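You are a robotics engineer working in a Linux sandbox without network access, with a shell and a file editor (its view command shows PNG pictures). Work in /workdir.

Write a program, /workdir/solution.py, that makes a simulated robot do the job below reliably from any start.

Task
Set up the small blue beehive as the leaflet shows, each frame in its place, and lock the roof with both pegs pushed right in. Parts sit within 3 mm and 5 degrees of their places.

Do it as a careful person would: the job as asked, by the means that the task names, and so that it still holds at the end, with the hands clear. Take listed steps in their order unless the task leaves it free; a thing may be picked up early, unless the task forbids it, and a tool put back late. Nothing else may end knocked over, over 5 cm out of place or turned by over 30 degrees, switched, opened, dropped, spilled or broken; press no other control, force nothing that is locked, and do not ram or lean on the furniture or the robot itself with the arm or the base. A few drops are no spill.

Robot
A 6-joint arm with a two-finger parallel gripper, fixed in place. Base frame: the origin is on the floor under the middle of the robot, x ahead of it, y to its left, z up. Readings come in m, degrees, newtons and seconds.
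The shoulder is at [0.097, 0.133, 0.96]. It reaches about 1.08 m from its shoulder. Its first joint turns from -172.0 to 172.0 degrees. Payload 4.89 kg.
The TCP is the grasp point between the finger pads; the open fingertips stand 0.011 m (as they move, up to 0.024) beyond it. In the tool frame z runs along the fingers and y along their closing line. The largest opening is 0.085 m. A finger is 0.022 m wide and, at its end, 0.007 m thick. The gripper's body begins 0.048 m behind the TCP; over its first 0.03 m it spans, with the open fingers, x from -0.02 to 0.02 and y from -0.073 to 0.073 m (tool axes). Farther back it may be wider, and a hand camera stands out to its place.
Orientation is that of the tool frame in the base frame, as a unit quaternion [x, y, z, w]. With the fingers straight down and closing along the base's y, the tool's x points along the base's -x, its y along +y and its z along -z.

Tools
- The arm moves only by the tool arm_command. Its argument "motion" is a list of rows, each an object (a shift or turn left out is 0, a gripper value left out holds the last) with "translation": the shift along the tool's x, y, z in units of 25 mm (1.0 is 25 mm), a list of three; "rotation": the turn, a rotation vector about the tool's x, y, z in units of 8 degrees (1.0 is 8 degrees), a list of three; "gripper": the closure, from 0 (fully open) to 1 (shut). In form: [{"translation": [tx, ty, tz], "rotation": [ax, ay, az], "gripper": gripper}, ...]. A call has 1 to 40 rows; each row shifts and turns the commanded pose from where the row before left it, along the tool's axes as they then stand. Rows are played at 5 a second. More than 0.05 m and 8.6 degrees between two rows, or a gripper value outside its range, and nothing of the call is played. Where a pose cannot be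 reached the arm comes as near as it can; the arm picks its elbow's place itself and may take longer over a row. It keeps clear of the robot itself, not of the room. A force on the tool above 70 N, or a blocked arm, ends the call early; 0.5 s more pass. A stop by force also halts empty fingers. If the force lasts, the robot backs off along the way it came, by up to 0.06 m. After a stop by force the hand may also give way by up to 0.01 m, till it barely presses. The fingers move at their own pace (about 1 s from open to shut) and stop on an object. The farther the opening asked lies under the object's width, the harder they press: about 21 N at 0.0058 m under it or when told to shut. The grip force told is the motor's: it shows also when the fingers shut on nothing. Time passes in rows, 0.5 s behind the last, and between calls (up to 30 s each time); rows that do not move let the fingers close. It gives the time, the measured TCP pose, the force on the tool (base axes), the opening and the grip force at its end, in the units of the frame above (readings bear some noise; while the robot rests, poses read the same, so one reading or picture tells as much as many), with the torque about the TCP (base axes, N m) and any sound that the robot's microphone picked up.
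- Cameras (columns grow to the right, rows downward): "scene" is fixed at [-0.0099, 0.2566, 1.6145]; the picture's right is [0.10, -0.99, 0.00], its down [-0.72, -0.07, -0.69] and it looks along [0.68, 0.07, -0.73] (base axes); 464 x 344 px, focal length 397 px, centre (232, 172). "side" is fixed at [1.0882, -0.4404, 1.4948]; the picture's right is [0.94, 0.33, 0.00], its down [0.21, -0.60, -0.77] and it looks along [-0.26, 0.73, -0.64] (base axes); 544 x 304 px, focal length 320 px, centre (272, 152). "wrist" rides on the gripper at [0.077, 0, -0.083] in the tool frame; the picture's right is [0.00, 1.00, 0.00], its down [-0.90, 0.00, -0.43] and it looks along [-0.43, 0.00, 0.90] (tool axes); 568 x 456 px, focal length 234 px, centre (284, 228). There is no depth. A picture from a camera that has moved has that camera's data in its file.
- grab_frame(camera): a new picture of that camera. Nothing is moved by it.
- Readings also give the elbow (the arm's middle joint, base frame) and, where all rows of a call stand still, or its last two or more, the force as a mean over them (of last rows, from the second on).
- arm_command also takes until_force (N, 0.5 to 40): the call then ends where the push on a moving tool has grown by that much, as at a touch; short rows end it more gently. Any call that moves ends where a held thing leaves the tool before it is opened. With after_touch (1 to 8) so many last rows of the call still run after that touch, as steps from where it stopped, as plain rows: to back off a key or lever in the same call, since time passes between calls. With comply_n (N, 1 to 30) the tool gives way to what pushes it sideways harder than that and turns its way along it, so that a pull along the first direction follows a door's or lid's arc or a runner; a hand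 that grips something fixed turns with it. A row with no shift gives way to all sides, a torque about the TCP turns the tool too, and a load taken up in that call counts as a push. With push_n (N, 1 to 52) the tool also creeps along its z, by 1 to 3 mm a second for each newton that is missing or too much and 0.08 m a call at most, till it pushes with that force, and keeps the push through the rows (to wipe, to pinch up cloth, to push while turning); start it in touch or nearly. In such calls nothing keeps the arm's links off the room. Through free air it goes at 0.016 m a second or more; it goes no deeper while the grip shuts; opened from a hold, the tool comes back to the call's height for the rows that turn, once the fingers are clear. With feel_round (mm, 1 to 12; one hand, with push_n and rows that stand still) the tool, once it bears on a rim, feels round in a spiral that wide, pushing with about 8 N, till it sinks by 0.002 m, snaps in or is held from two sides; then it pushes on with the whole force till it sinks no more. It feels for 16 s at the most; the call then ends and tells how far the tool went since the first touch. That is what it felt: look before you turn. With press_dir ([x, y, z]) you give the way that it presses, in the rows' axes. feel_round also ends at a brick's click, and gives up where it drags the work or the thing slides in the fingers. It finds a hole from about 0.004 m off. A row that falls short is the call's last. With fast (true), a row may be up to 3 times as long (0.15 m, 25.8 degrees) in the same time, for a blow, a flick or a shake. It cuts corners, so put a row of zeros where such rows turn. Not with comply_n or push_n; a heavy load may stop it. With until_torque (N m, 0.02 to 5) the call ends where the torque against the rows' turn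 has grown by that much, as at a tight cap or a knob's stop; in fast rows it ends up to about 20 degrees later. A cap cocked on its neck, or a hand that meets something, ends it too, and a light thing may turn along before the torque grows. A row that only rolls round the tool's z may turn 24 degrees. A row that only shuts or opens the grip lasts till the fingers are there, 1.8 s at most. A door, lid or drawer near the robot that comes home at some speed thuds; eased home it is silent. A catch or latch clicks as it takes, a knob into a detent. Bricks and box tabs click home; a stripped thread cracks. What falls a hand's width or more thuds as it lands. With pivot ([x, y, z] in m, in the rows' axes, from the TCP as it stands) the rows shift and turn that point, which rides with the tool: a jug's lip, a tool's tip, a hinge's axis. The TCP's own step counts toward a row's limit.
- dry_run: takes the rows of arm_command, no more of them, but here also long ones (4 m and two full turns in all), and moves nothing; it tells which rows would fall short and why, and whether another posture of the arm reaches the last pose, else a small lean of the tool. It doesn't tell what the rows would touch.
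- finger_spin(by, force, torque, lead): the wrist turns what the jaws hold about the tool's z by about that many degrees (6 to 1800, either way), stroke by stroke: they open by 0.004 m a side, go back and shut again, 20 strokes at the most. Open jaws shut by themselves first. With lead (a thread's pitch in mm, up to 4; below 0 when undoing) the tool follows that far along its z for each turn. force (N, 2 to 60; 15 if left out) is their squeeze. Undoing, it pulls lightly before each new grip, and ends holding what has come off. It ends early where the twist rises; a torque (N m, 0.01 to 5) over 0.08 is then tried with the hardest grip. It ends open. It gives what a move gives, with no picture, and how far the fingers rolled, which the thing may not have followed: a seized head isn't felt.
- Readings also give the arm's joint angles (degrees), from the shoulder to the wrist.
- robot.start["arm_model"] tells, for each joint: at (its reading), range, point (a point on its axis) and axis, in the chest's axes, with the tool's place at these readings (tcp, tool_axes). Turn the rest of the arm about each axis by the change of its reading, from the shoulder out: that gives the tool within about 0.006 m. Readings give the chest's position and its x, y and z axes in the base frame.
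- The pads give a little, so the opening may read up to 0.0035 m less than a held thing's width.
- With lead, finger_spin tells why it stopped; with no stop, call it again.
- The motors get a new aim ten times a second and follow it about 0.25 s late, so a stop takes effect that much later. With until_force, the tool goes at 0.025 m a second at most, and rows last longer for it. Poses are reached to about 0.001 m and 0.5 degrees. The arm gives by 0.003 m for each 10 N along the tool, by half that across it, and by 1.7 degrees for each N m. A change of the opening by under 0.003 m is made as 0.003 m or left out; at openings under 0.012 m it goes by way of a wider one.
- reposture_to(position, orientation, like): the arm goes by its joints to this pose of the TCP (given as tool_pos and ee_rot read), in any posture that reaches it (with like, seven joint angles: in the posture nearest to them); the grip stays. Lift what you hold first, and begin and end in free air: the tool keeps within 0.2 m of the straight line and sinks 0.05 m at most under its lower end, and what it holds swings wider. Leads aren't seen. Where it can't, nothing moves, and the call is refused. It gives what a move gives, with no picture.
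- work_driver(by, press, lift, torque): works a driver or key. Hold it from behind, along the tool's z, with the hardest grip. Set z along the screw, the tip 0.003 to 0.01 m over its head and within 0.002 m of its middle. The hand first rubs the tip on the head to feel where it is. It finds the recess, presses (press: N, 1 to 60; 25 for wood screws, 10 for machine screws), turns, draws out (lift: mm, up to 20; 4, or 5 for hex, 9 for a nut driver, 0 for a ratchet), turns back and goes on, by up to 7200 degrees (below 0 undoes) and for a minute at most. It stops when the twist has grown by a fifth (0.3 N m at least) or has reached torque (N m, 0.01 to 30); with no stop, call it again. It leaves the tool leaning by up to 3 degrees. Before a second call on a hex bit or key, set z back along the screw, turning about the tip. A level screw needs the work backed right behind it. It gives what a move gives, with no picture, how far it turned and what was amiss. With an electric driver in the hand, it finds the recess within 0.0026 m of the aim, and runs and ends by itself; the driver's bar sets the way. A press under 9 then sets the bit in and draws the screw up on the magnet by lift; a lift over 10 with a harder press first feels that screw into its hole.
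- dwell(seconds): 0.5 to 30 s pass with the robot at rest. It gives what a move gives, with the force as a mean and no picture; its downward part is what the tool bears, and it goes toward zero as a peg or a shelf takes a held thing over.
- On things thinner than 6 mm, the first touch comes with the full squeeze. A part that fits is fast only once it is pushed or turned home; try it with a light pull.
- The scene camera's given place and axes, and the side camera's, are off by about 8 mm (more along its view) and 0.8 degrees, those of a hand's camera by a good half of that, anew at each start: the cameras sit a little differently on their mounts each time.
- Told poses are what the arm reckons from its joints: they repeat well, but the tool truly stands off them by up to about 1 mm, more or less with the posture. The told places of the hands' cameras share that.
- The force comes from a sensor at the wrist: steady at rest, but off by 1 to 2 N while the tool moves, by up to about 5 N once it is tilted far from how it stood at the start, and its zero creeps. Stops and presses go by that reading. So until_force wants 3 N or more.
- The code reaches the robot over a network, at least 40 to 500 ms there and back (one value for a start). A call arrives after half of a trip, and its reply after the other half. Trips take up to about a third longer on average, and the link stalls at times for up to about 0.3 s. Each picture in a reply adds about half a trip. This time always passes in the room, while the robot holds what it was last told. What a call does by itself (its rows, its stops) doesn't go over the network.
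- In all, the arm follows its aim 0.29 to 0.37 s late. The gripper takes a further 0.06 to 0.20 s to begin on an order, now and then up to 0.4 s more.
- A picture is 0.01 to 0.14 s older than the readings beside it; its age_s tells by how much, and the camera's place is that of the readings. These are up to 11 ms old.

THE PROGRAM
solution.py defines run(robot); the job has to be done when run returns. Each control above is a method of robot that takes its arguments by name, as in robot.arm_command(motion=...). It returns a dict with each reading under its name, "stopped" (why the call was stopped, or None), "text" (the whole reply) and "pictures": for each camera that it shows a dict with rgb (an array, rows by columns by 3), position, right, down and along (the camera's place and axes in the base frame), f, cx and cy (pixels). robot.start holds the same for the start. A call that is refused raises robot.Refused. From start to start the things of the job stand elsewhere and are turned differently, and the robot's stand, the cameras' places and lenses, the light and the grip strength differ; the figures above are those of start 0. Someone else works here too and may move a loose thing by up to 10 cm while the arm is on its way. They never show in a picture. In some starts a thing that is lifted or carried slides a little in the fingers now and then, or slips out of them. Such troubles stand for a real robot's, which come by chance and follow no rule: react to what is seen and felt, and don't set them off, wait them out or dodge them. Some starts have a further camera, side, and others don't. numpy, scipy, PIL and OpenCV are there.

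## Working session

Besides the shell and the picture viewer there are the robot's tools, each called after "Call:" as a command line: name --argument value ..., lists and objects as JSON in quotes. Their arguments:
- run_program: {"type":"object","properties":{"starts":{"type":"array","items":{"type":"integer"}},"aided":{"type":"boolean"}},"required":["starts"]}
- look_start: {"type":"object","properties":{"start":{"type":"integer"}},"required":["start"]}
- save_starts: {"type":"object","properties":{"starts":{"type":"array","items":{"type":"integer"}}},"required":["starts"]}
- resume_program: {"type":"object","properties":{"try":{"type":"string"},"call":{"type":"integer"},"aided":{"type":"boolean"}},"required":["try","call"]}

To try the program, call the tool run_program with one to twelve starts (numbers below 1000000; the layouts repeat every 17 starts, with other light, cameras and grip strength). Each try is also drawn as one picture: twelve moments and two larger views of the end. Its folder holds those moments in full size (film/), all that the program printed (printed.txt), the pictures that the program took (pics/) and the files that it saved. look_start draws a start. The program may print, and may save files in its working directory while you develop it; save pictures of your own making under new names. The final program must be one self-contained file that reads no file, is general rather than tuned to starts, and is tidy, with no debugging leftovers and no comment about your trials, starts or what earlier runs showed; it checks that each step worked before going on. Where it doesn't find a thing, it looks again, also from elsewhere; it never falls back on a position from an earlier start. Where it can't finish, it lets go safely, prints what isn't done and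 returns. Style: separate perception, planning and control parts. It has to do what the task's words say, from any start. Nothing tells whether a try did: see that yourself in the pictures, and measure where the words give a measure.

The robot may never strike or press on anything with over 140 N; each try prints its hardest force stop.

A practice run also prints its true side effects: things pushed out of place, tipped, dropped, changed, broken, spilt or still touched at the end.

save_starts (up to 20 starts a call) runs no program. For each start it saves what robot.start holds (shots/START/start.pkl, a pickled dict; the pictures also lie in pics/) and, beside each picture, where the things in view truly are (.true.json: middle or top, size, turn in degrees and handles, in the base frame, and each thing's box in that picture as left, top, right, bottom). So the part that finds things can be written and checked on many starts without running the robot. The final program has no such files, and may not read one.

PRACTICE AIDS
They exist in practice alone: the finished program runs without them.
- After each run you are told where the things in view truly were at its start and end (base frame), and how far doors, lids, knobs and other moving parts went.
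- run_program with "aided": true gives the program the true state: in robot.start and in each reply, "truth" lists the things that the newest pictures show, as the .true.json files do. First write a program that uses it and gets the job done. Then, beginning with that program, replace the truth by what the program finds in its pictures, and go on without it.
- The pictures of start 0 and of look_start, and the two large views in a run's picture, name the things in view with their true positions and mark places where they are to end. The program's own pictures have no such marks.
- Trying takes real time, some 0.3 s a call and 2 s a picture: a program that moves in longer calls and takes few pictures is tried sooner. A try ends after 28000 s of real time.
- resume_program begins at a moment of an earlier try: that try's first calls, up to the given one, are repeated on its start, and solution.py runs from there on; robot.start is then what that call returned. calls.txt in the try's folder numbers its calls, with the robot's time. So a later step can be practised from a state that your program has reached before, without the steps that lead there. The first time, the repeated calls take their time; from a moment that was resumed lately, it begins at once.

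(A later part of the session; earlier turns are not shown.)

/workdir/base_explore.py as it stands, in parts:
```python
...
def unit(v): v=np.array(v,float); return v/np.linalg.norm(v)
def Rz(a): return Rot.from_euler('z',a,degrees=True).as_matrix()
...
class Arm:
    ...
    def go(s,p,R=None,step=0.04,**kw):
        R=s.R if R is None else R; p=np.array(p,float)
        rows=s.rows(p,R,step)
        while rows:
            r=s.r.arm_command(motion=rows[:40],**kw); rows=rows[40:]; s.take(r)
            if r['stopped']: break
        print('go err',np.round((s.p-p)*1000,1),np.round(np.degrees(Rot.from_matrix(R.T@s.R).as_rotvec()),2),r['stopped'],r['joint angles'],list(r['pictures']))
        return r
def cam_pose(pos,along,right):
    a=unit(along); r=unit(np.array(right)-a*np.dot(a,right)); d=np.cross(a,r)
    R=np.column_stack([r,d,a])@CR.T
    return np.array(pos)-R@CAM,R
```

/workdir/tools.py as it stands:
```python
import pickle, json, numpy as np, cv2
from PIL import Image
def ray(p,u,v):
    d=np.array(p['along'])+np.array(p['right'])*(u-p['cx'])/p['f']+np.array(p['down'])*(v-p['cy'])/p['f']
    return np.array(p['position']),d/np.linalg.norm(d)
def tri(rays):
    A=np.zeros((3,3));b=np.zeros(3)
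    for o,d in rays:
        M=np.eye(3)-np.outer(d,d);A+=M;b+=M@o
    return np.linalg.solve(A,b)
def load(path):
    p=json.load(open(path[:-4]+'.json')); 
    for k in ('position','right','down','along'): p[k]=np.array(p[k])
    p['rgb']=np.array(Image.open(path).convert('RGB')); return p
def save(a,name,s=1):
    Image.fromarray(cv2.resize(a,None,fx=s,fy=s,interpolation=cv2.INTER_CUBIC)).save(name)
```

Call:
run_program --starts '[10]' --aided true

```text
start 10: the program ran to its end; ended at 20 s after 14 calls; force stops 0; side effects: none; picture: runs/003_start10/film.png
truly, at the start (base frame, m): red-marked honey frame middle [0.289, 0.623, 0.806], turned -45.0 degrees; pale wax frame middle [0.387, 0.525, 0.806], turned -45.0 degrees; pale wax frame middle [0.257, 0.656, 0.806], turned -45.0 degrees; red-marked honey frame middle [0.354, 0.558, 0.806], turned -45.0 degrees; frame feeder middle [0.322, 0.59, 0.806], turned -45.0 degrees; entrance gate middle [0.607, 0.065, 0.778], turned -45.0 degrees; crown board middle [0.201, 0.463, 0.766], turned -45.0 degrees; queen cage middle [0.719, 0.015, 0.779], turned -131.0 degrees; cork bung middle [0.617, 0.139, 0.763], turned -95.0 degrees; hive roof middle [0.752, 0.219, 0.811], turned -62.0 degrees; roof peg middle [0.459, 0.2, 0.76], turned -137.0 degrees; roof peg middle [0.552, 0.187, 0.76], turned 144.0 degrees; hive body middle [0.483, 0.363, 0.81], turned -45.0 degrees; hive board middle [0.456, 0.336, 0.791], turned -45.0 degrees
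truly, at the end (base frame, m): red-marked honey frame middle [0.287, 0.624, 0.806], turned -45.0 degrees; pale wax frame middle [0.385, 0.526, 0.806], turned -45.0 degrees; pale wax frame middle [0.254, 0.657, 0.806], turned -45.0 degrees; red-marked honey frame middle [0.352, 0.559, 0.806], turned -45.0 degrees; frame feeder middle [0.32, 0.591, 0.806], turned -45.0 degrees; entrance gate middle [0.605, 0.066, 0.778], turned -45.0 degrees; crown board middle [0.199, 0.464, 0.766], turned -45.0 degrees; queen cage middle [0.717, 0.016, 0.779], turned -131.0 degrees; cork bung middle [0.615, 0.141, 0.763], turned -95.0 degrees; hive roof middle [0.665, 0.26, 0.811], turned -67.0 degrees; roof peg middle [0.457, 0.201, 0.76], turned -137.0 degrees; roof peg middle [0.55, 0.188, 0.76], turned 144.0 degrees; hive leaflet middle [0.954, 0.454, 0.873], turned -48.0 degrees
[ 0.49353065  0.71547343 -0.49420942]
go err [ 0.  -0.3  0.7] [-0.11 -0.11  0.  ] None [48.3, 13.3, 0.0, 76.0, 89.3, 90.0, 48.3] []
go err [-0.8 -0.5 -1.6] [-0.02 -0.22  0.18] None [-0.3, 51.8, 0.0, 76.2, 193.7, 36.9, 160.3] []
clock: 5.7
tool_pos: [0.8781, 0.3237, 1.0129]
ee_rot: [0.7, 0.366, 0.543, -0.286]
force: [-2.0, 3.7, 1.0]
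moment: [-0.2, 0.0, -0.5]
gripper_width: 0.0851
gripper_force: 0.0
joint angles: [-0.3, 51.8, 0.0, 76.2, 193.7, 36.9, 160.3]
elbow: [0.394, 0.0051, 1.223]
joints allow a turn about the tool's z of: [10.0, -330.0]
chest position: [-0.0, 0.0001, 0.9598]
chest axes: [[1.0, -0.0001, 0.0], [0.0001, 1.0, 0.0], [0.0, 0.0, 1.0]]
go err [ 0.6 -0.1 -0.1] [-0.31  0.03 -0.15] None [16.0, 55.3, 0.0, 72.8, 194.1, 53.4, 164.9] []
go err [0.1 0.3 0.3] [0.23 0.19 0.04] None [10.0, 61.4, 0.0, 59.6, 184.9, 47.4, 161.8] []
go err [ 0.2 -0.2  0.3] [ 0.12 -0.1   0.22] None [5.2, 70.5, 0.0, 40.0, 172.0, 43.3, 158.6] []
go err [-19.6  12.2  -0.5] [-0.13 -0.04 -0.15] None [1.9, 88.3, 0.0, 2.8, 150.9, 40.7, 156.0] []
go err [0.1 0.  0.3] [-0.17  0.17  0.15] None [-0.8, 80.8, 0.0, 25.1, 157.6, 40.7, 149.2] []
go err [-0.1 -0.5  1.9] [-0.14  0.05 -0.26] None [3.3, 67.6, 0.0, 53.5, 175.2, 44.0, 152.2] []
go err [ 52.1 -37.2   3.3] [-0.1  -0.03 -0.24] stopped in row 3: the arm was blocked (forearm on something outside); the commanded pose is now the measured one [4.9, 64.4, 0.0, 60.4, 179.7, 45.2, 153.4] []
go err [112.3 -79.4   9.7] [-0.26  0.48 -0.65] stopped in row 3: the arm was blocked (forearm on something outside); the commanded pose is now the measured one [6.2, 62.0, 0.0, 65.0, 183.5, 46.3, 154.6] []
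go err [127.7 -48.3  75.9] [-0.72 10.04 -0.84] stopped in row 3: the arm was blocked (forearm on something outside); the commanded pose is now the measured one [6.4, 60.9, 0.0, 67.2, 184.4, 47.0, 154.3] []
go err [39.8  0.5 69.5] [-1.37  8.55 -0.99] stopped in row 3: the arm was blocked (forearm on something outside); the commanded pose is now the measured one [6.1, 59.7, 0.0, 69.6, 183.9, 48.0, 152.8] []
go err [-0.9 -0.1 -1. ] [0.3  0.06 0.22] None [1.4, 66.7, 0.0, 58.4, 165.8, 47.6, 142.3] []
dict_keys(['stopped', 'text', 'taken', 'truth', 'pictures']) taken
```

View /workdir/runs/003_start10/film.png

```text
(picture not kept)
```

```bash
cd /workdir; ls -R runs/003_start10; cat runs/003_start10/calls.txt | cut -c1-300
```

```text
runs/003_start10:
calls.txt
film
film.png
pics
printed.txt
solution.py

runs/003_start10/film:
00_0s.png
01_0s.png
02_6s.png
03_6s.png
04_6s.png
05_11s.png
06_11s.png
07_17s.png
08_17s.png
09_17s.png
10_20s.png
11_20s.png

runs/003_start10/pics:
000_scene.json
000_scene.png
000_side.json
000_side.png
000_wrist.json
000_wrist.png
017_wrist.json
017_wrist.png
1 1.3 s arm_command
2 5.7 s arm_command
3 7.4 s arm_command
4 8.6 s arm_command
5 9.9 s arm_command
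6 11.4 s arm_command
7 12.7 s arm_command
8 13.9 s arm_command
9 15.1 s arm_command
10 16.2 s arm_command
11 17.2 s arm_command
12 18.3 s arm_command
13 19.6 s arm_command
14 19.7 s grab_frame
```

```bash
cd /workdir; cat base_explore.py > solution.py; cat >> solution.py <<'EOF'
def run(robot):
    A=Arm(robot)
    H=Rz(-45); O=np.array([0.483,0.363,0])
    W=lambda p:O+H@np.array(p,float)
    TL,TR,BL=W([0.063,0.43,1.005]),W([0.477,0.506,1.005]),W([0.085,0.282,0.742])
    ex=unit(TR-TL); ey=unit(BL-TL); n=np.cross(ex,ey)
    A.go(A.p+[0,0,0.08])
    def look(u,v,d,tilt=0):
        c=TL+ex*u+ey*v
        a=Rot.from_rotvec(-ex*np.radians(tilt)).apply(n)
        p,R=cam_pose(c-a*d,a,ex)
        r=A.go(p,R)
        robot.grab_frame(camera='wrist')
        return r
    look(0.18,0.10,0.30,15)
    for u in (0.05,0.15,0.25,0.33): look(u,0.07,0.14,20)
    for u in (0.33,0.25,0.15,0.05): look(u,0.15,0.14,30)
    for u in (0.05,0.15,0.25): look(u,0.22,0.15,40)
EOF
```

```text
(no output)
```

Call:
run_program --starts '[10]' --aided true

```text
start 10: the program ran to its end; ended at 24 s after 25 calls; force stops 0; side effects: none; picture: runs/004_start10/film.png
truly, at the start (base frame, m): red-marked honey frame middle [0.289, 0.623, 0.806], turned -45.0 degrees; pale wax frame middle [0.387, 0.525, 0.806], turned -45.0 degrees; pale wax frame middle [0.257, 0.656, 0.806], turned -45.0 degrees; red-marked honey frame middle [0.354, 0.558, 0.806], turned -45.0 degrees; frame feeder middle [0.322, 0.59, 0.806], turned -45.0 degrees; entrance gate middle [0.607, 0.065, 0.778], turned -45.0 degrees; crown board middle [0.201, 0.463, 0.766], turned -45.0 degrees; queen cage middle [0.719, 0.015, 0.779], turned -131.0 degrees; cork bung middle [0.617, 0.139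, 0.763], turned -95.0 degrees; hive roof middle [0.752, 0.219, 0.811], turned -62.0 degrees; roof peg middle [0.459, 0.2, 0.76], turned -137.0 degrees; roof peg middle [0.552, 0.187, 0.76], turned 144.0 degrees; hive body middle [0.483, 0.363, 0.81], turned -45.0 degrees; hive board middle [0.456, 0.336, 0.791], turned -45.0 degrees
truly, at the end (base frame, m): red-marked honey frame middle [0.289, 0.623, 0.806], turned -45.0 degrees; pale wax frame middle [0.387, 0.525, 0.806], turned -45.0 degrees; pale wax frame middle [0.257, 0.656, 0.806], turned -45.0 degrees; red-marked honey frame middle [0.354, 0.558, 0.806], turned -45.0 degrees; frame feeder middle [0.322, 0.59, 0.806], turned -45.0 degrees; entrance gate middle [0.607, 0.065, 0.778], turned -45.0 degrees; crown board middle [0.201, 0.463, 0.766], turned -45.0 degrees; queen cage middle [0.719, 0.015, 0.779], turned -131.0 degrees; cork bung middle [0.617, 0.139, 0.763], turned -95.0 degrees; hive roof middle [0.752, 0.219, 0.811], turned -62.0 degrees; roof peg middle [0.459, 0.2, 0.76], turned -137.0 degrees; roof peg middle [0.552, 0.187, 0.76], turned 144.0 degrees; hive leaflet middle [0.97, 0.458, 0.873], turned -45.0 degrees
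go err [ 0.  -0.3  0.7] [-0.11 -0.11  0.  ] None [48.3, 13.3, 0.0, 76.0, 89.3, 90.0, 48.3] []
go err [-0.6 -0.7 -1.2] [ 0.09 -0.18  0.08] None [2.2, 46.5, 0.0, 79.7, 185.8, 40.8, 156.3] []
go err [ 0.7  0.8 -0.1] [-0.08  0.2   0.02] None [17.8, 56.6, 0.0, 70.6, 188.0, 56.3, 162.7] []
go err [-1.   0.5 -0.5] [-0.08 -0.16  0.02] None [12.0, 62.1, 0.0, 58.3, 178.7, 51.2, 158.8] []
go err [ 0.5 -0.5  0.8] [-0.04 -0.24  0.05] None [6.9, 71.3, 0.0, 38.3, 165.4, 46.9, 155.1] []
go err [-6.7  5.3  0.1] [-0.03  0.17 -0.07] None [3.8, 88.6, 0.0, 2.3, 145.4, 44.3, 152.8] []
go err [ 1.  -1.5 -1.3] [0.07 0.06 0.1 ] None [2.5, 77.1, 0.0, 27.9, 146.9, 48.6, 143.6] []
go err [-0.1 -0.3  0.7] [-0.25  0.17  0.05] None [6.0, 66.6, 0.0, 50.3, 161.2, 51.1, 147.1] []
go err [-0.2 -0.   0.3] [ 0.15 -0.18 -0.37] None [11.0, 59.0, 0.0, 66.8, 172.1, 54.6, 150.7] []
go err [-0.3 -0.5 -0.1] [-0.22 -0.13  0.01] None [17.0, 53.9, 0.0, 78.6, 181.6, 59.3, 156.0] []
go err [-0.1  0.9  0.5] [ 0.44  0.29 -0.16] None [16.5, 51.8, 0.0, 82.9, 173.5, 62.6, 150.5] []
go err [ 0.1 -1.7 -0. ] [-0.1  -0.44  0.34] None [10.6, 56.5, 0.0, 71.8, 164.2, 60.0, 145.6] []
go err [-0.1  0.9 -0.2] [-0.06  0.06 -0.04] None [5.7, 63.7, 0.0, 56.0, 153.6, 56.7, 140.6] []
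```

```bash
cd /workdir; ls runs/004_start10/pics/*wrist.png; python3 -c "
from tools import *
import glob
f=sorted(glob.glob('runs/004_start10/pics/*wrist.png'))[1:]
ims=[np.array(Image.open(x).convert('RGB')) for x in f]
save(ims[0],'v/l0.png',3)
save(np.vstack([np.hstack(ims[1:3]),np.hstack(ims[3:5])]),'v/l1.png',1.7)
save(np.vstack([np.hstack(ims[5:7]),np.hstack(ims[7:9])]),'v/l2.png',1.7)
save(np.vstack([np.hstack(ims[9:11]),np.hstack([ims[11],ims[11]*0])]),'v/l3.png',1.7)
"
```

```text
runs/004_start10/pics/000_wrist.png
runs/004_start10/pics/004_wrist.png
runs/004_start10/pics/006_wrist.png
runs/004_start10/pics/008_wrist.png
runs/004_start10/pics/011_wrist.png
runs/004_start10/pics/013_wrist.png
runs/004_start10/pics/015_wrist.png
runs/004_start10/pics/017_wrist.png
runs/004_start10/pics/020_wrist.png
runs/004_start10/pics/022_wrist.png
runs/004_start10/pics/024_wrist.png
runs/004_start10/pics/027_wrist.png
runs/004_start10/pics/029_wrist.png
```

View /workdir/v/l1.png

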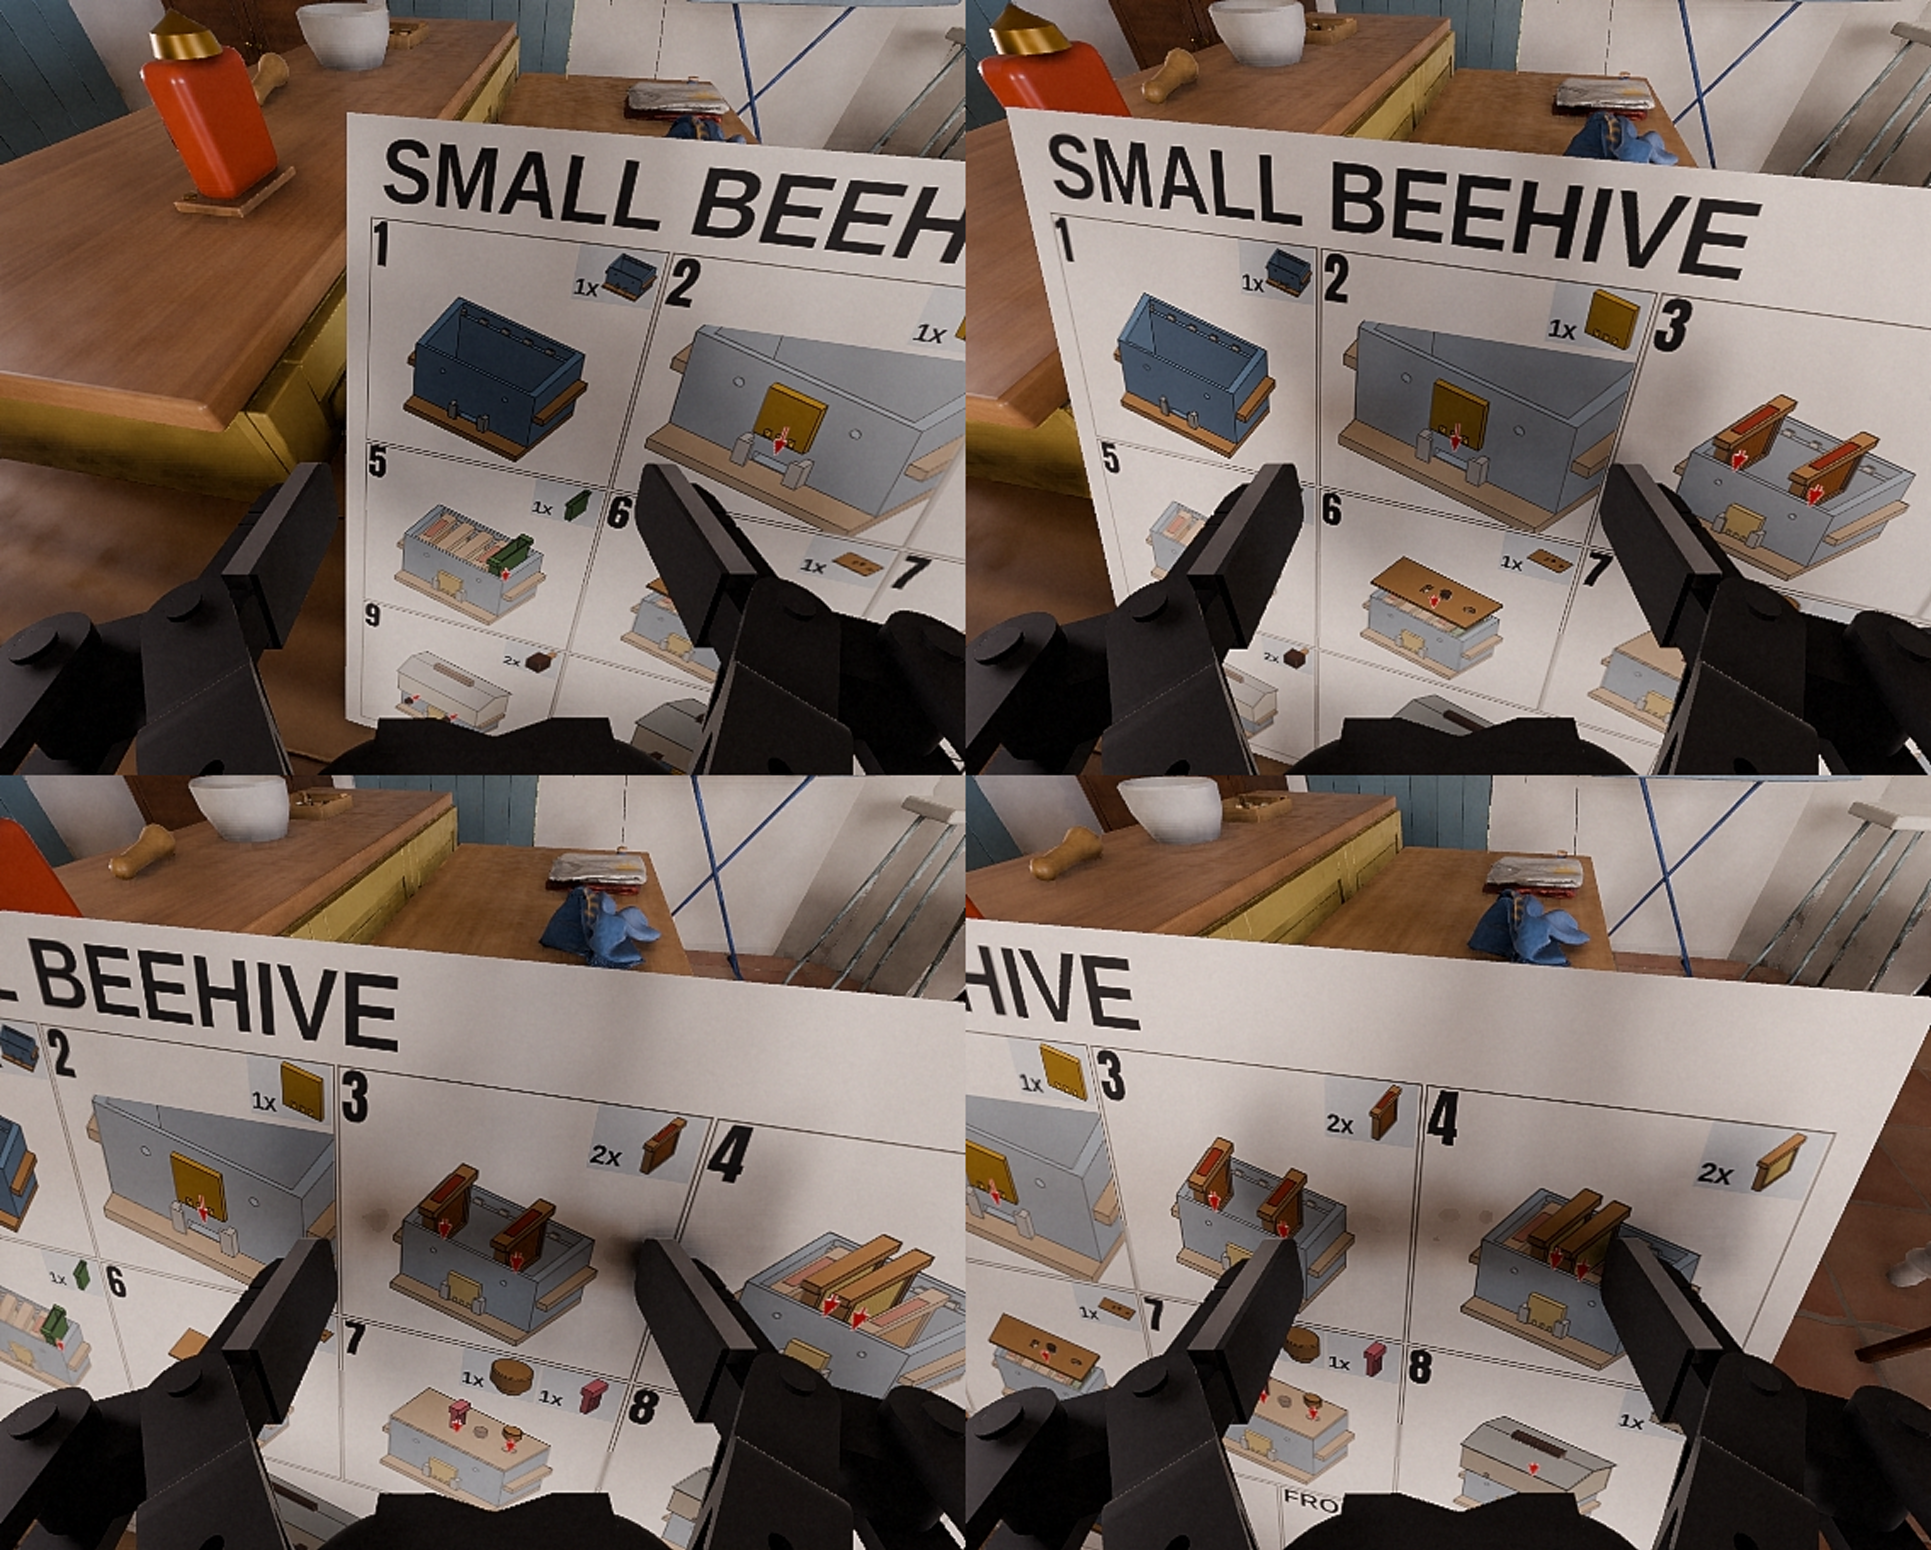

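View /workdir/v/l2.png

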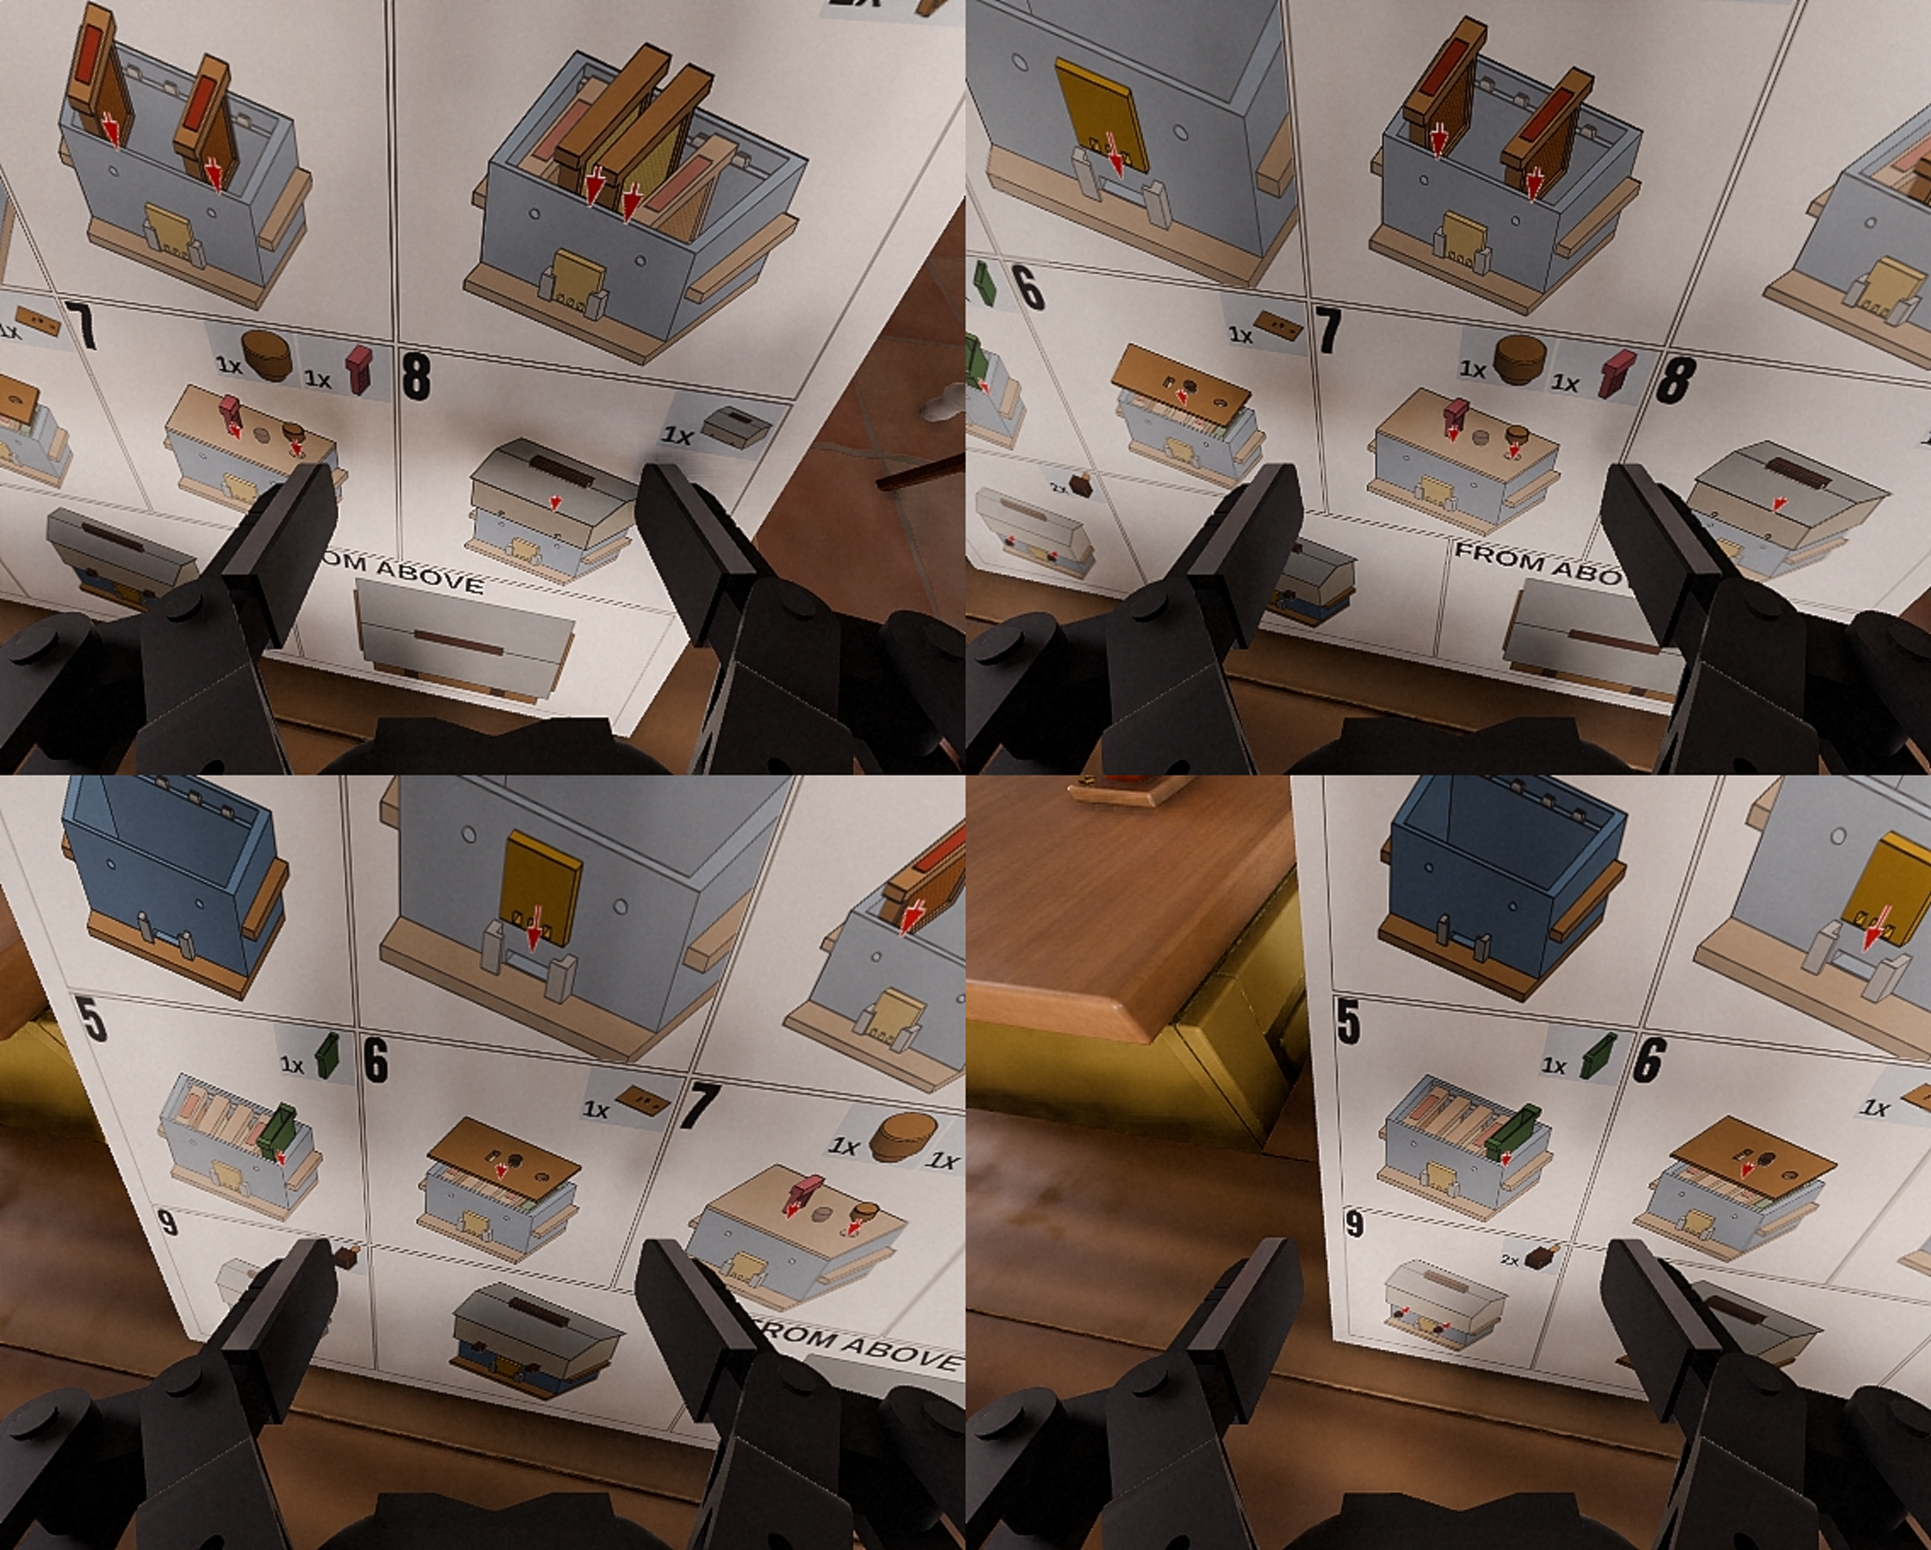

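View /workdir/v/l3.png

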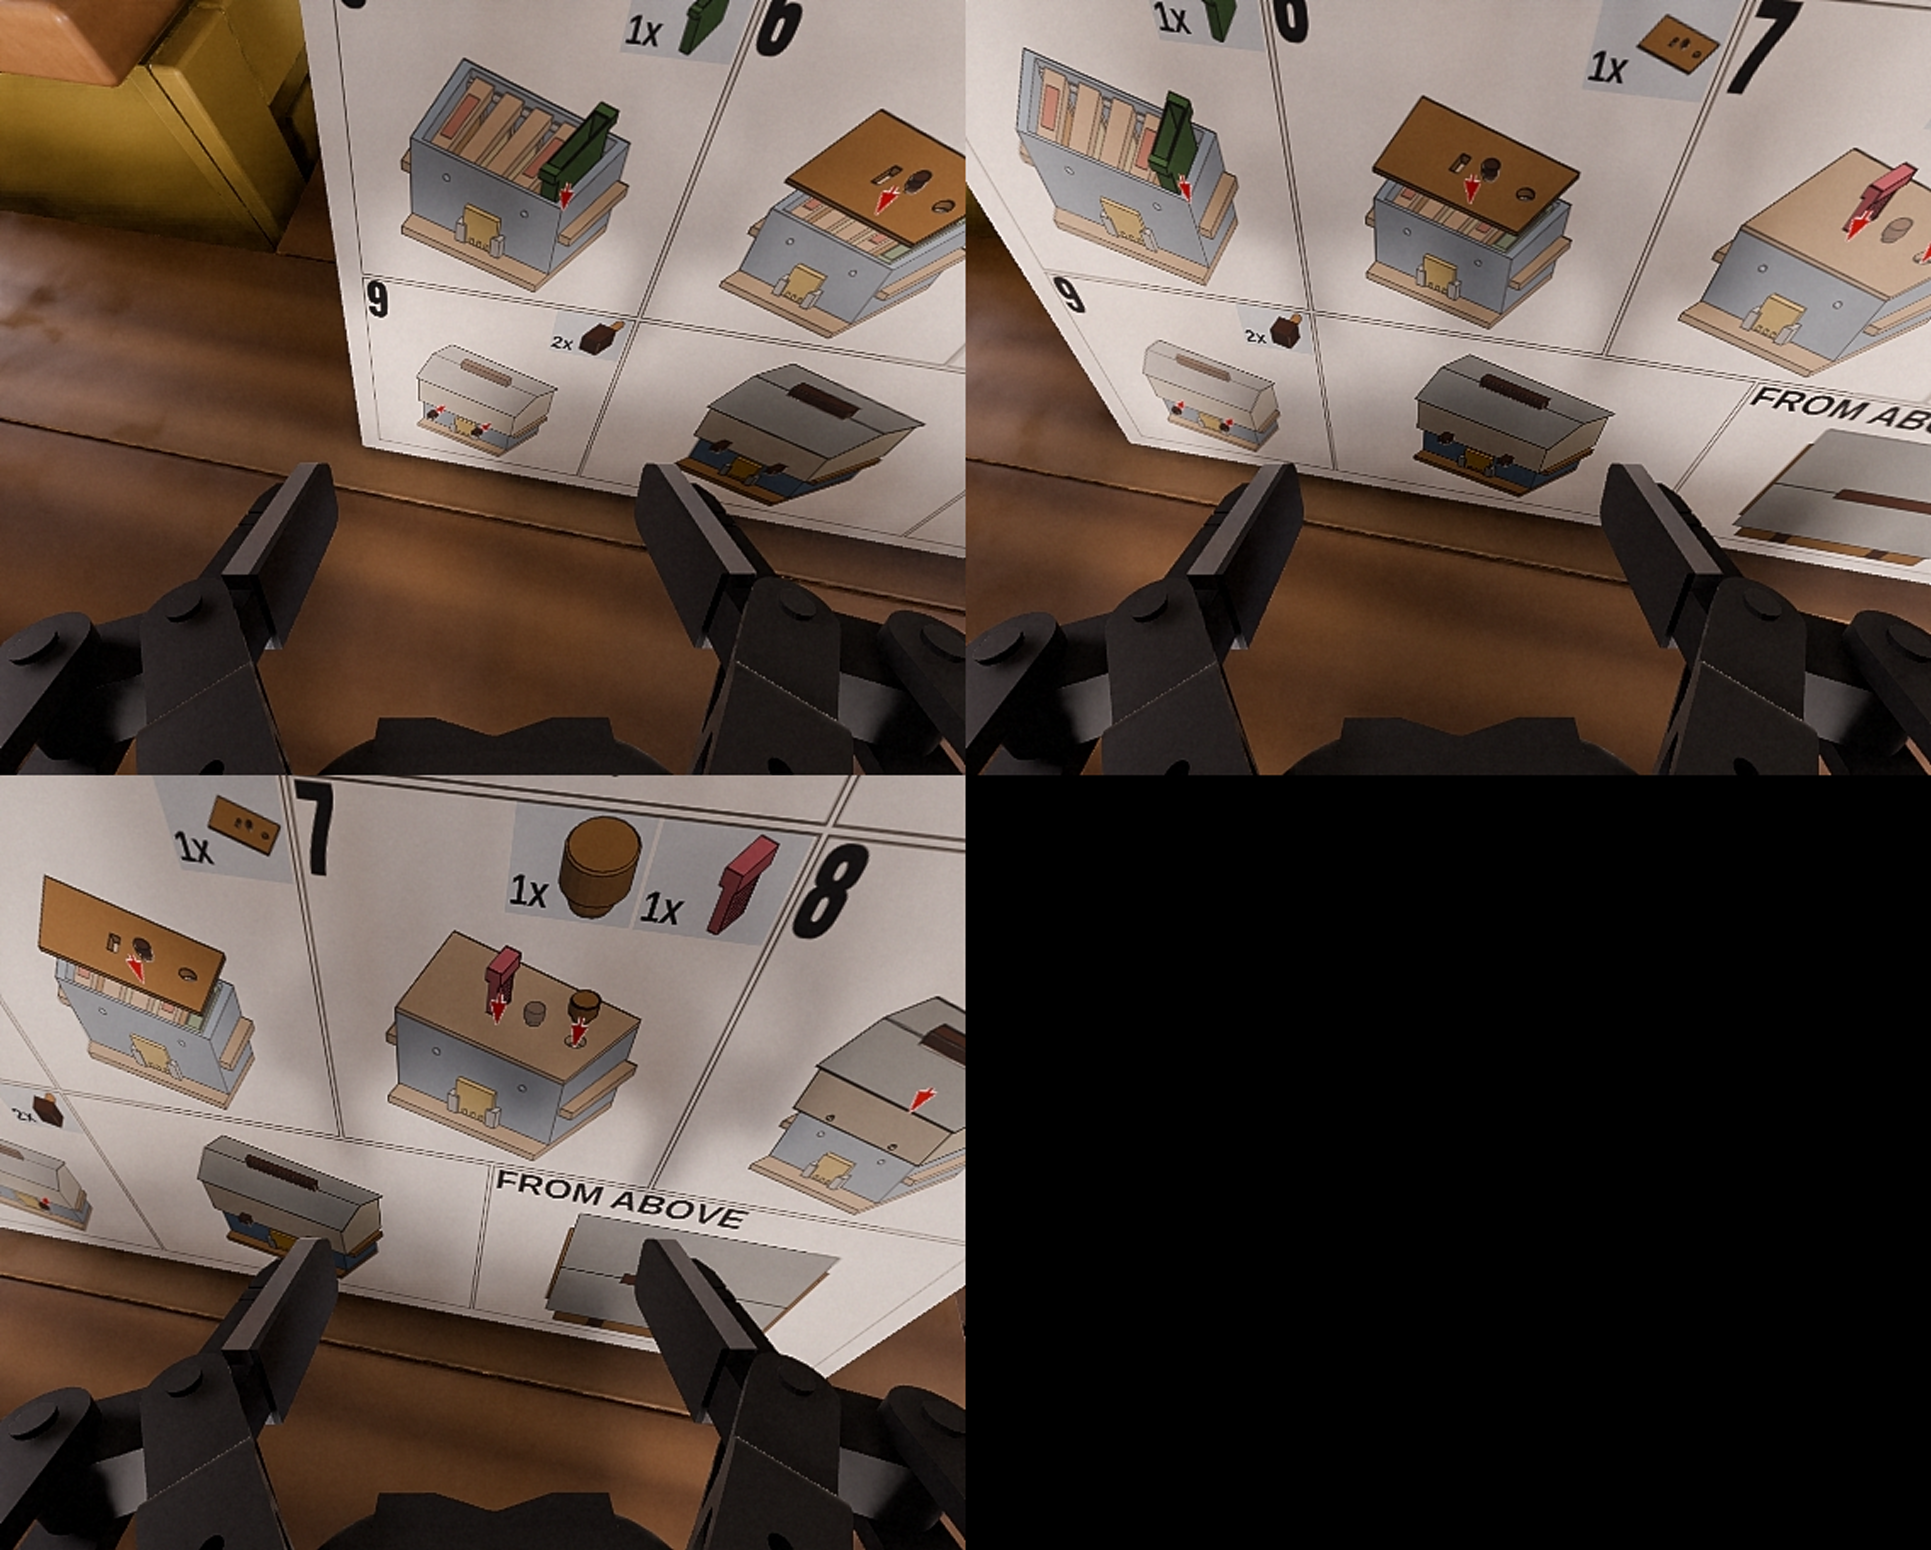

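```bash
cd /workdir; cat base_explore.py > solution.py; cat >> solution.py <<'EOF'
def run(robot):
    A=Arm(robot)
    H=Rz(-45); O=np.array([0.483,0.363,0])
    W=lambda p:O+H@np.array(p,float)
    def look(c,az,el,d,world=False,via=None):
        # camera looks along azimuth az (hive frame), el degrees below the horizon
        a=H@np.array([np.cos(np.radians(el))*np.cos(np.radians(az)),np.cos(np.radians(el))*np.sin(np.radians(az)),-np.sin(np.radians(el))])
        right=H@np.array([np.sin(np.radians(az)),-np.cos(np.radians(az)),0])
        # picture's down points to the tool's -x; the camera leans towards the fingers
        c=np.array(c) if world else W(c)
        p,R=cam_pose(c-a*d,a,-right)
        if via:
            A.go([A.p[0],A.p[1],via]); A.go([p[0],p[1],via],R)
        r=A.go(p,R)
        print(np.round(p,3))
        robot.grab_frame(camera='wrist')
    look([0,0,0.86],90,80,0.30,via=1.1)
    look([0,0,0.86],90,89.9,0.17)
    look([0,0.03,0.86],90,60,0.17)
    look([-0.05,0.05,0.86],90,70,0.13)
    look([0,-0.07,0.81],90,45,0.19)
    look([0,-0.075,0.79],90,65,0.16)
    look([0,-0.075,0.79],90,85,0.2)
    look([0,0,0.86],20,64,0.2,via=1.0)
    look([0,-0.08,0.80],30,50,0.18)
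    look([0,0,0.86],160,64,0.2,via=1.0)
    look([0,-0.08,0.80],150,50,0.18)
    # rack
    look([-0.275,0.047,0.84],90,89.9,0.17,via=1.0)
    look([-0.275,0.047,0.84],90,60,0.18)
    look([-0.36,0.047,0.82],20,50,0.18,via=1.0)
    # crown board
    look([-0.27,-0.129,0.76],90,89.9,0.18,via=1.0)
    look([-0.27,-0.129,0.76],90,50,0.15)
    # pegs
    look([0.459,0.2,0.76],90,89.9,0.14,world=True,via=1.0)
    look([0.459,0.2,0.76],90,55,0.13,world=True)
    # gate
    look([0.607,0.065,0.778],90,89.9,0.15,world=True,via=1.0)
    look([0.607,0.065,0.778],90,45,0.15,world=True)
    look([0.607,0.065,0.778],20,50,0.15,world=True)
    look([0.617,0.139,0.763],60,50,0.14,world=True,via=0.95)
    look([0.719,0.015,0.779],0,50,0.15,world=True,via=0.95)
    look([0.719,0.015,0.779],90,50,0.15,world=True,via=0.95)
    look([0.752,0.219,0.85],75,85,0.22,world=True,via=1.0)
    look([0.752,0.219,0.80],75,45,0.28,world=True)
EOF
```

```text
(no output)
```

Call:
run_program --starts '[10]' --aided true

```text
start 10: the program ran to its end; ended at 91 s after 76 calls; force stops 1, the hardest at 70 N; side effects: none; picture: runs/005_start10/film.png
truly, at the start (base frame, m): red-marked honey frame middle [0.289, 0.623, 0.806], turned -45.0 degrees; pale wax frame middle [0.387, 0.525, 0.806], turned -45.0 degrees; pale wax frame middle [0.257, 0.656, 0.806], turned -45.0 degrees; red-marked honey frame middle [0.354, 0.558, 0.806], turned -45.0 degrees; frame feeder middle [0.322, 0.59, 0.806], turned -45.0 degrees; entrance gate middle [0.607, 0.065, 0.778], turned -45.0 degrees; crown board middle [0.201, 0.463, 0.766], turned -45.0 degrees; queen cage middle [0.719, 0.015, 0.779], turned -131.0 degrees; cork bung middle [0.617, 0.139, 0.763], turned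 -95.0 degrees; hive roof middle [0.752, 0.219, 0.811], turned -62.0 degrees; roof peg middle [0.459, 0.2, 0.76], turned -137.0 degrees; roof peg middle [0.552, 0.187, 0.76], turned 144.0 degrees; hive body middle [0.483, 0.363, 0.81], turned -45.0 degrees; hive board middle [0.456, 0.336, 0.791], turned -45.0 degrees
truly, at the end (base frame, m): red-marked honey frame middle [0.289, 0.623, 0.806], turned -45.0 degrees; pale wax frame middle [0.387, 0.525, 0.806], turned -45.0 degrees; pale wax frame middle [0.257, 0.656, 0.806], turned -45.0 degrees; red-marked honey frame middle [0.354, 0.558, 0.806], turned -45.0 degrees; frame feeder middle [0.322, 0.59, 0.806], turned -45.0 degrees; entrance gate middle [0.607, 0.065, 0.778], turned -45.0 degrees; crown board middle [0.201, 0.463, 0.766], turned -45.0 degrees; queen cage middle [0.719, 0.015, 0.779], turned -131.0 degrees; cork bung middle [0.617, 0.139, 0.763], turned -95.0 degrees; hive roof middle [0.752, 0.219, 0.811], turned -62.0 degrees; roof peg middle [0.459, 0.2, 0.76], turned -137.0 degrees; roof peg middle [0.552, 0.187, 0.76], turned 144.0 degrees; hive body middle [0.486, 0.366, 0.81], turned -45.0 degrees; hive board middle [0.456, 0.336, 0.791], turned -45.0 degrees; hive leaflet middle [0.954, 0.454, 0.873], turned -48.0 degrees
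0, 134.3, 165.1, 93.6, 13.8] []
[0.2   0.462 0.814]
go err [-0.3 -0.3  0.5] [ 0.11  0.04 -0.01] None [59.0, -5.3, 0.0, 121.4, 129.9, 93.6, 13.8] []
go err [1.6 0.4 0.9] [-0.2  -0.14 -0.13] None [17.5, 13.2, 0.0, 93.9, 84.3, 101.3, -25.4] []
go err [-0.2 -0.5 22.8] [ 0.23 -0.34  0.01] stopped in row 6: the force on the tool passed its limit at 70 N (the readings are from after the stop); the commanded pose is now the measured one [17.5, 25.8, 0.0, 107.8, 111.1, 101.5, -25.3] []
[0.483 0.224 0.792]
go err [ 0.7 -0.1  0.2] [-0.11  0.73 -0.04] None [7.3, 16.0, 0.0, 135.3, 158.1, 84.6, -37.4] []
[0.47  0.211 0.797]
go err [-1.6 -0.5  0.5] [ 0.11  0.04 -0.01] None [7.3, -7.7, 0.0, 120.7, 119.9, 84.7, -37.3] []
go err [ 0.1 -0.2 -0.7] [-0.25 -0.14  0.12] None [2.4, 24.5, 0.0, 79.6, 84.7, 106.7, -39.6] []
go err [-0.1 -0.2 -0.2] [-0.15 -0.1   0.14] None [2.4, 35.0, 0.0, 92.1, 107.7, 106.8, -39.5] []
[0.631 0.089 0.82 ]
go err [ 0.3  0.1 -0.1] [ 0.13  0.09 -0.24] None [-15.5, 19.3, 0.0, 125.1, 154.3, 73.2, -59.3] []
[0.603 0.061 0.831]
go err [ 0.9  0.2 -0.2] [0.16 0.19 0.25] None [-5.0, 20.9, 0.0, 122.5, 156.8, 95.0, 19.6] []
[0.606 0.065 0.832]
go err [-0.5 -0.2  0.4] [-0.06 -0.1  -0.24] None [-5.0, 8.1, 0.0, 116.0, 137.6, 95.0, 19.4] []
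go err [-0.5 -0.1 -0.5] [-0.31 -0.07 -0.14] None [-1.2, 10.5, 0.0, 113.2, 137.7, 85.7, -15.8] []
go err [-0.2 -0.1  0.6] [ 0.17 -0.12 -0.09] None [-1.0, 25.5, 0.0, 120.2, 159.8, 86.2, -15.6] []
[0.622 0.14  0.809]
go err [ 0.3  0.1 -0.2] [ 0.11  0.01 -0.01] None [-1.0, 10.6, 0.0, 113.2, 138.0, 86.2, -15.6] []
go err [ 0.4 -0.9 -0.3] [0.07 0.41 0.37] None [-7.2, 22.5, 0.0, 96.1, 129.8, 98.6, 37.3] []
go err [-0.4 -0.5 -0.2] [ 0.04 -0.37 -0.31] None [-7.0, 31.9, 0.0, 102.5, 146.2, 99.1, 36.8] []
[0.718 0.016 0.833]
go err [-0.2  0.4 -0.4] [-0.11  0.04  0.01] None [-7.0, 22.3, 0.0, 96.7, 130.8, 99.0, 36.8] []
go err [ 0.4 -0.7 -0.8] [-0.09 -0.    0.1 ] None [-15.3, 21.6, 0.0, 96.4, 125.3, 77.4, -59.4] []
go err [0.4 0.4 0.4] [-0.03 -0.11  0.2 ] None [-15.2, 30.9, 0.0, 102.6, 140.8, 77.4, -59.2] []
[0.718 0.014 0.833]
go err [-0.6  0.   0.7] [ 0.11  0.04 -0.01] None [-15.2, 18.6, 0.0, 92.4, 118.4, 77.5, -59.2] []
go err [-0.8  1.4 -0.5] [ 0.26  0.03 -0.23] None [10.0, 52.4, 0.0, 31.7, 64.8, 97.1, -19.0] []
go err [ 0.1 -0.9 -0.5] [-0.24  0.27  0.16] None [9.8, 52.3, 0.0, 37.2, 69.8, 96.9, -18.8] []
[0.773 0.231 0.964]
go err [ 0.4 -0.5  0.1] [-0.16 -0.13 -0.22] None [-0.6, 16.2, 0.0, 108.6, 141.8, 80.0, -29.3] []
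[0.667 0.17  0.945]
```

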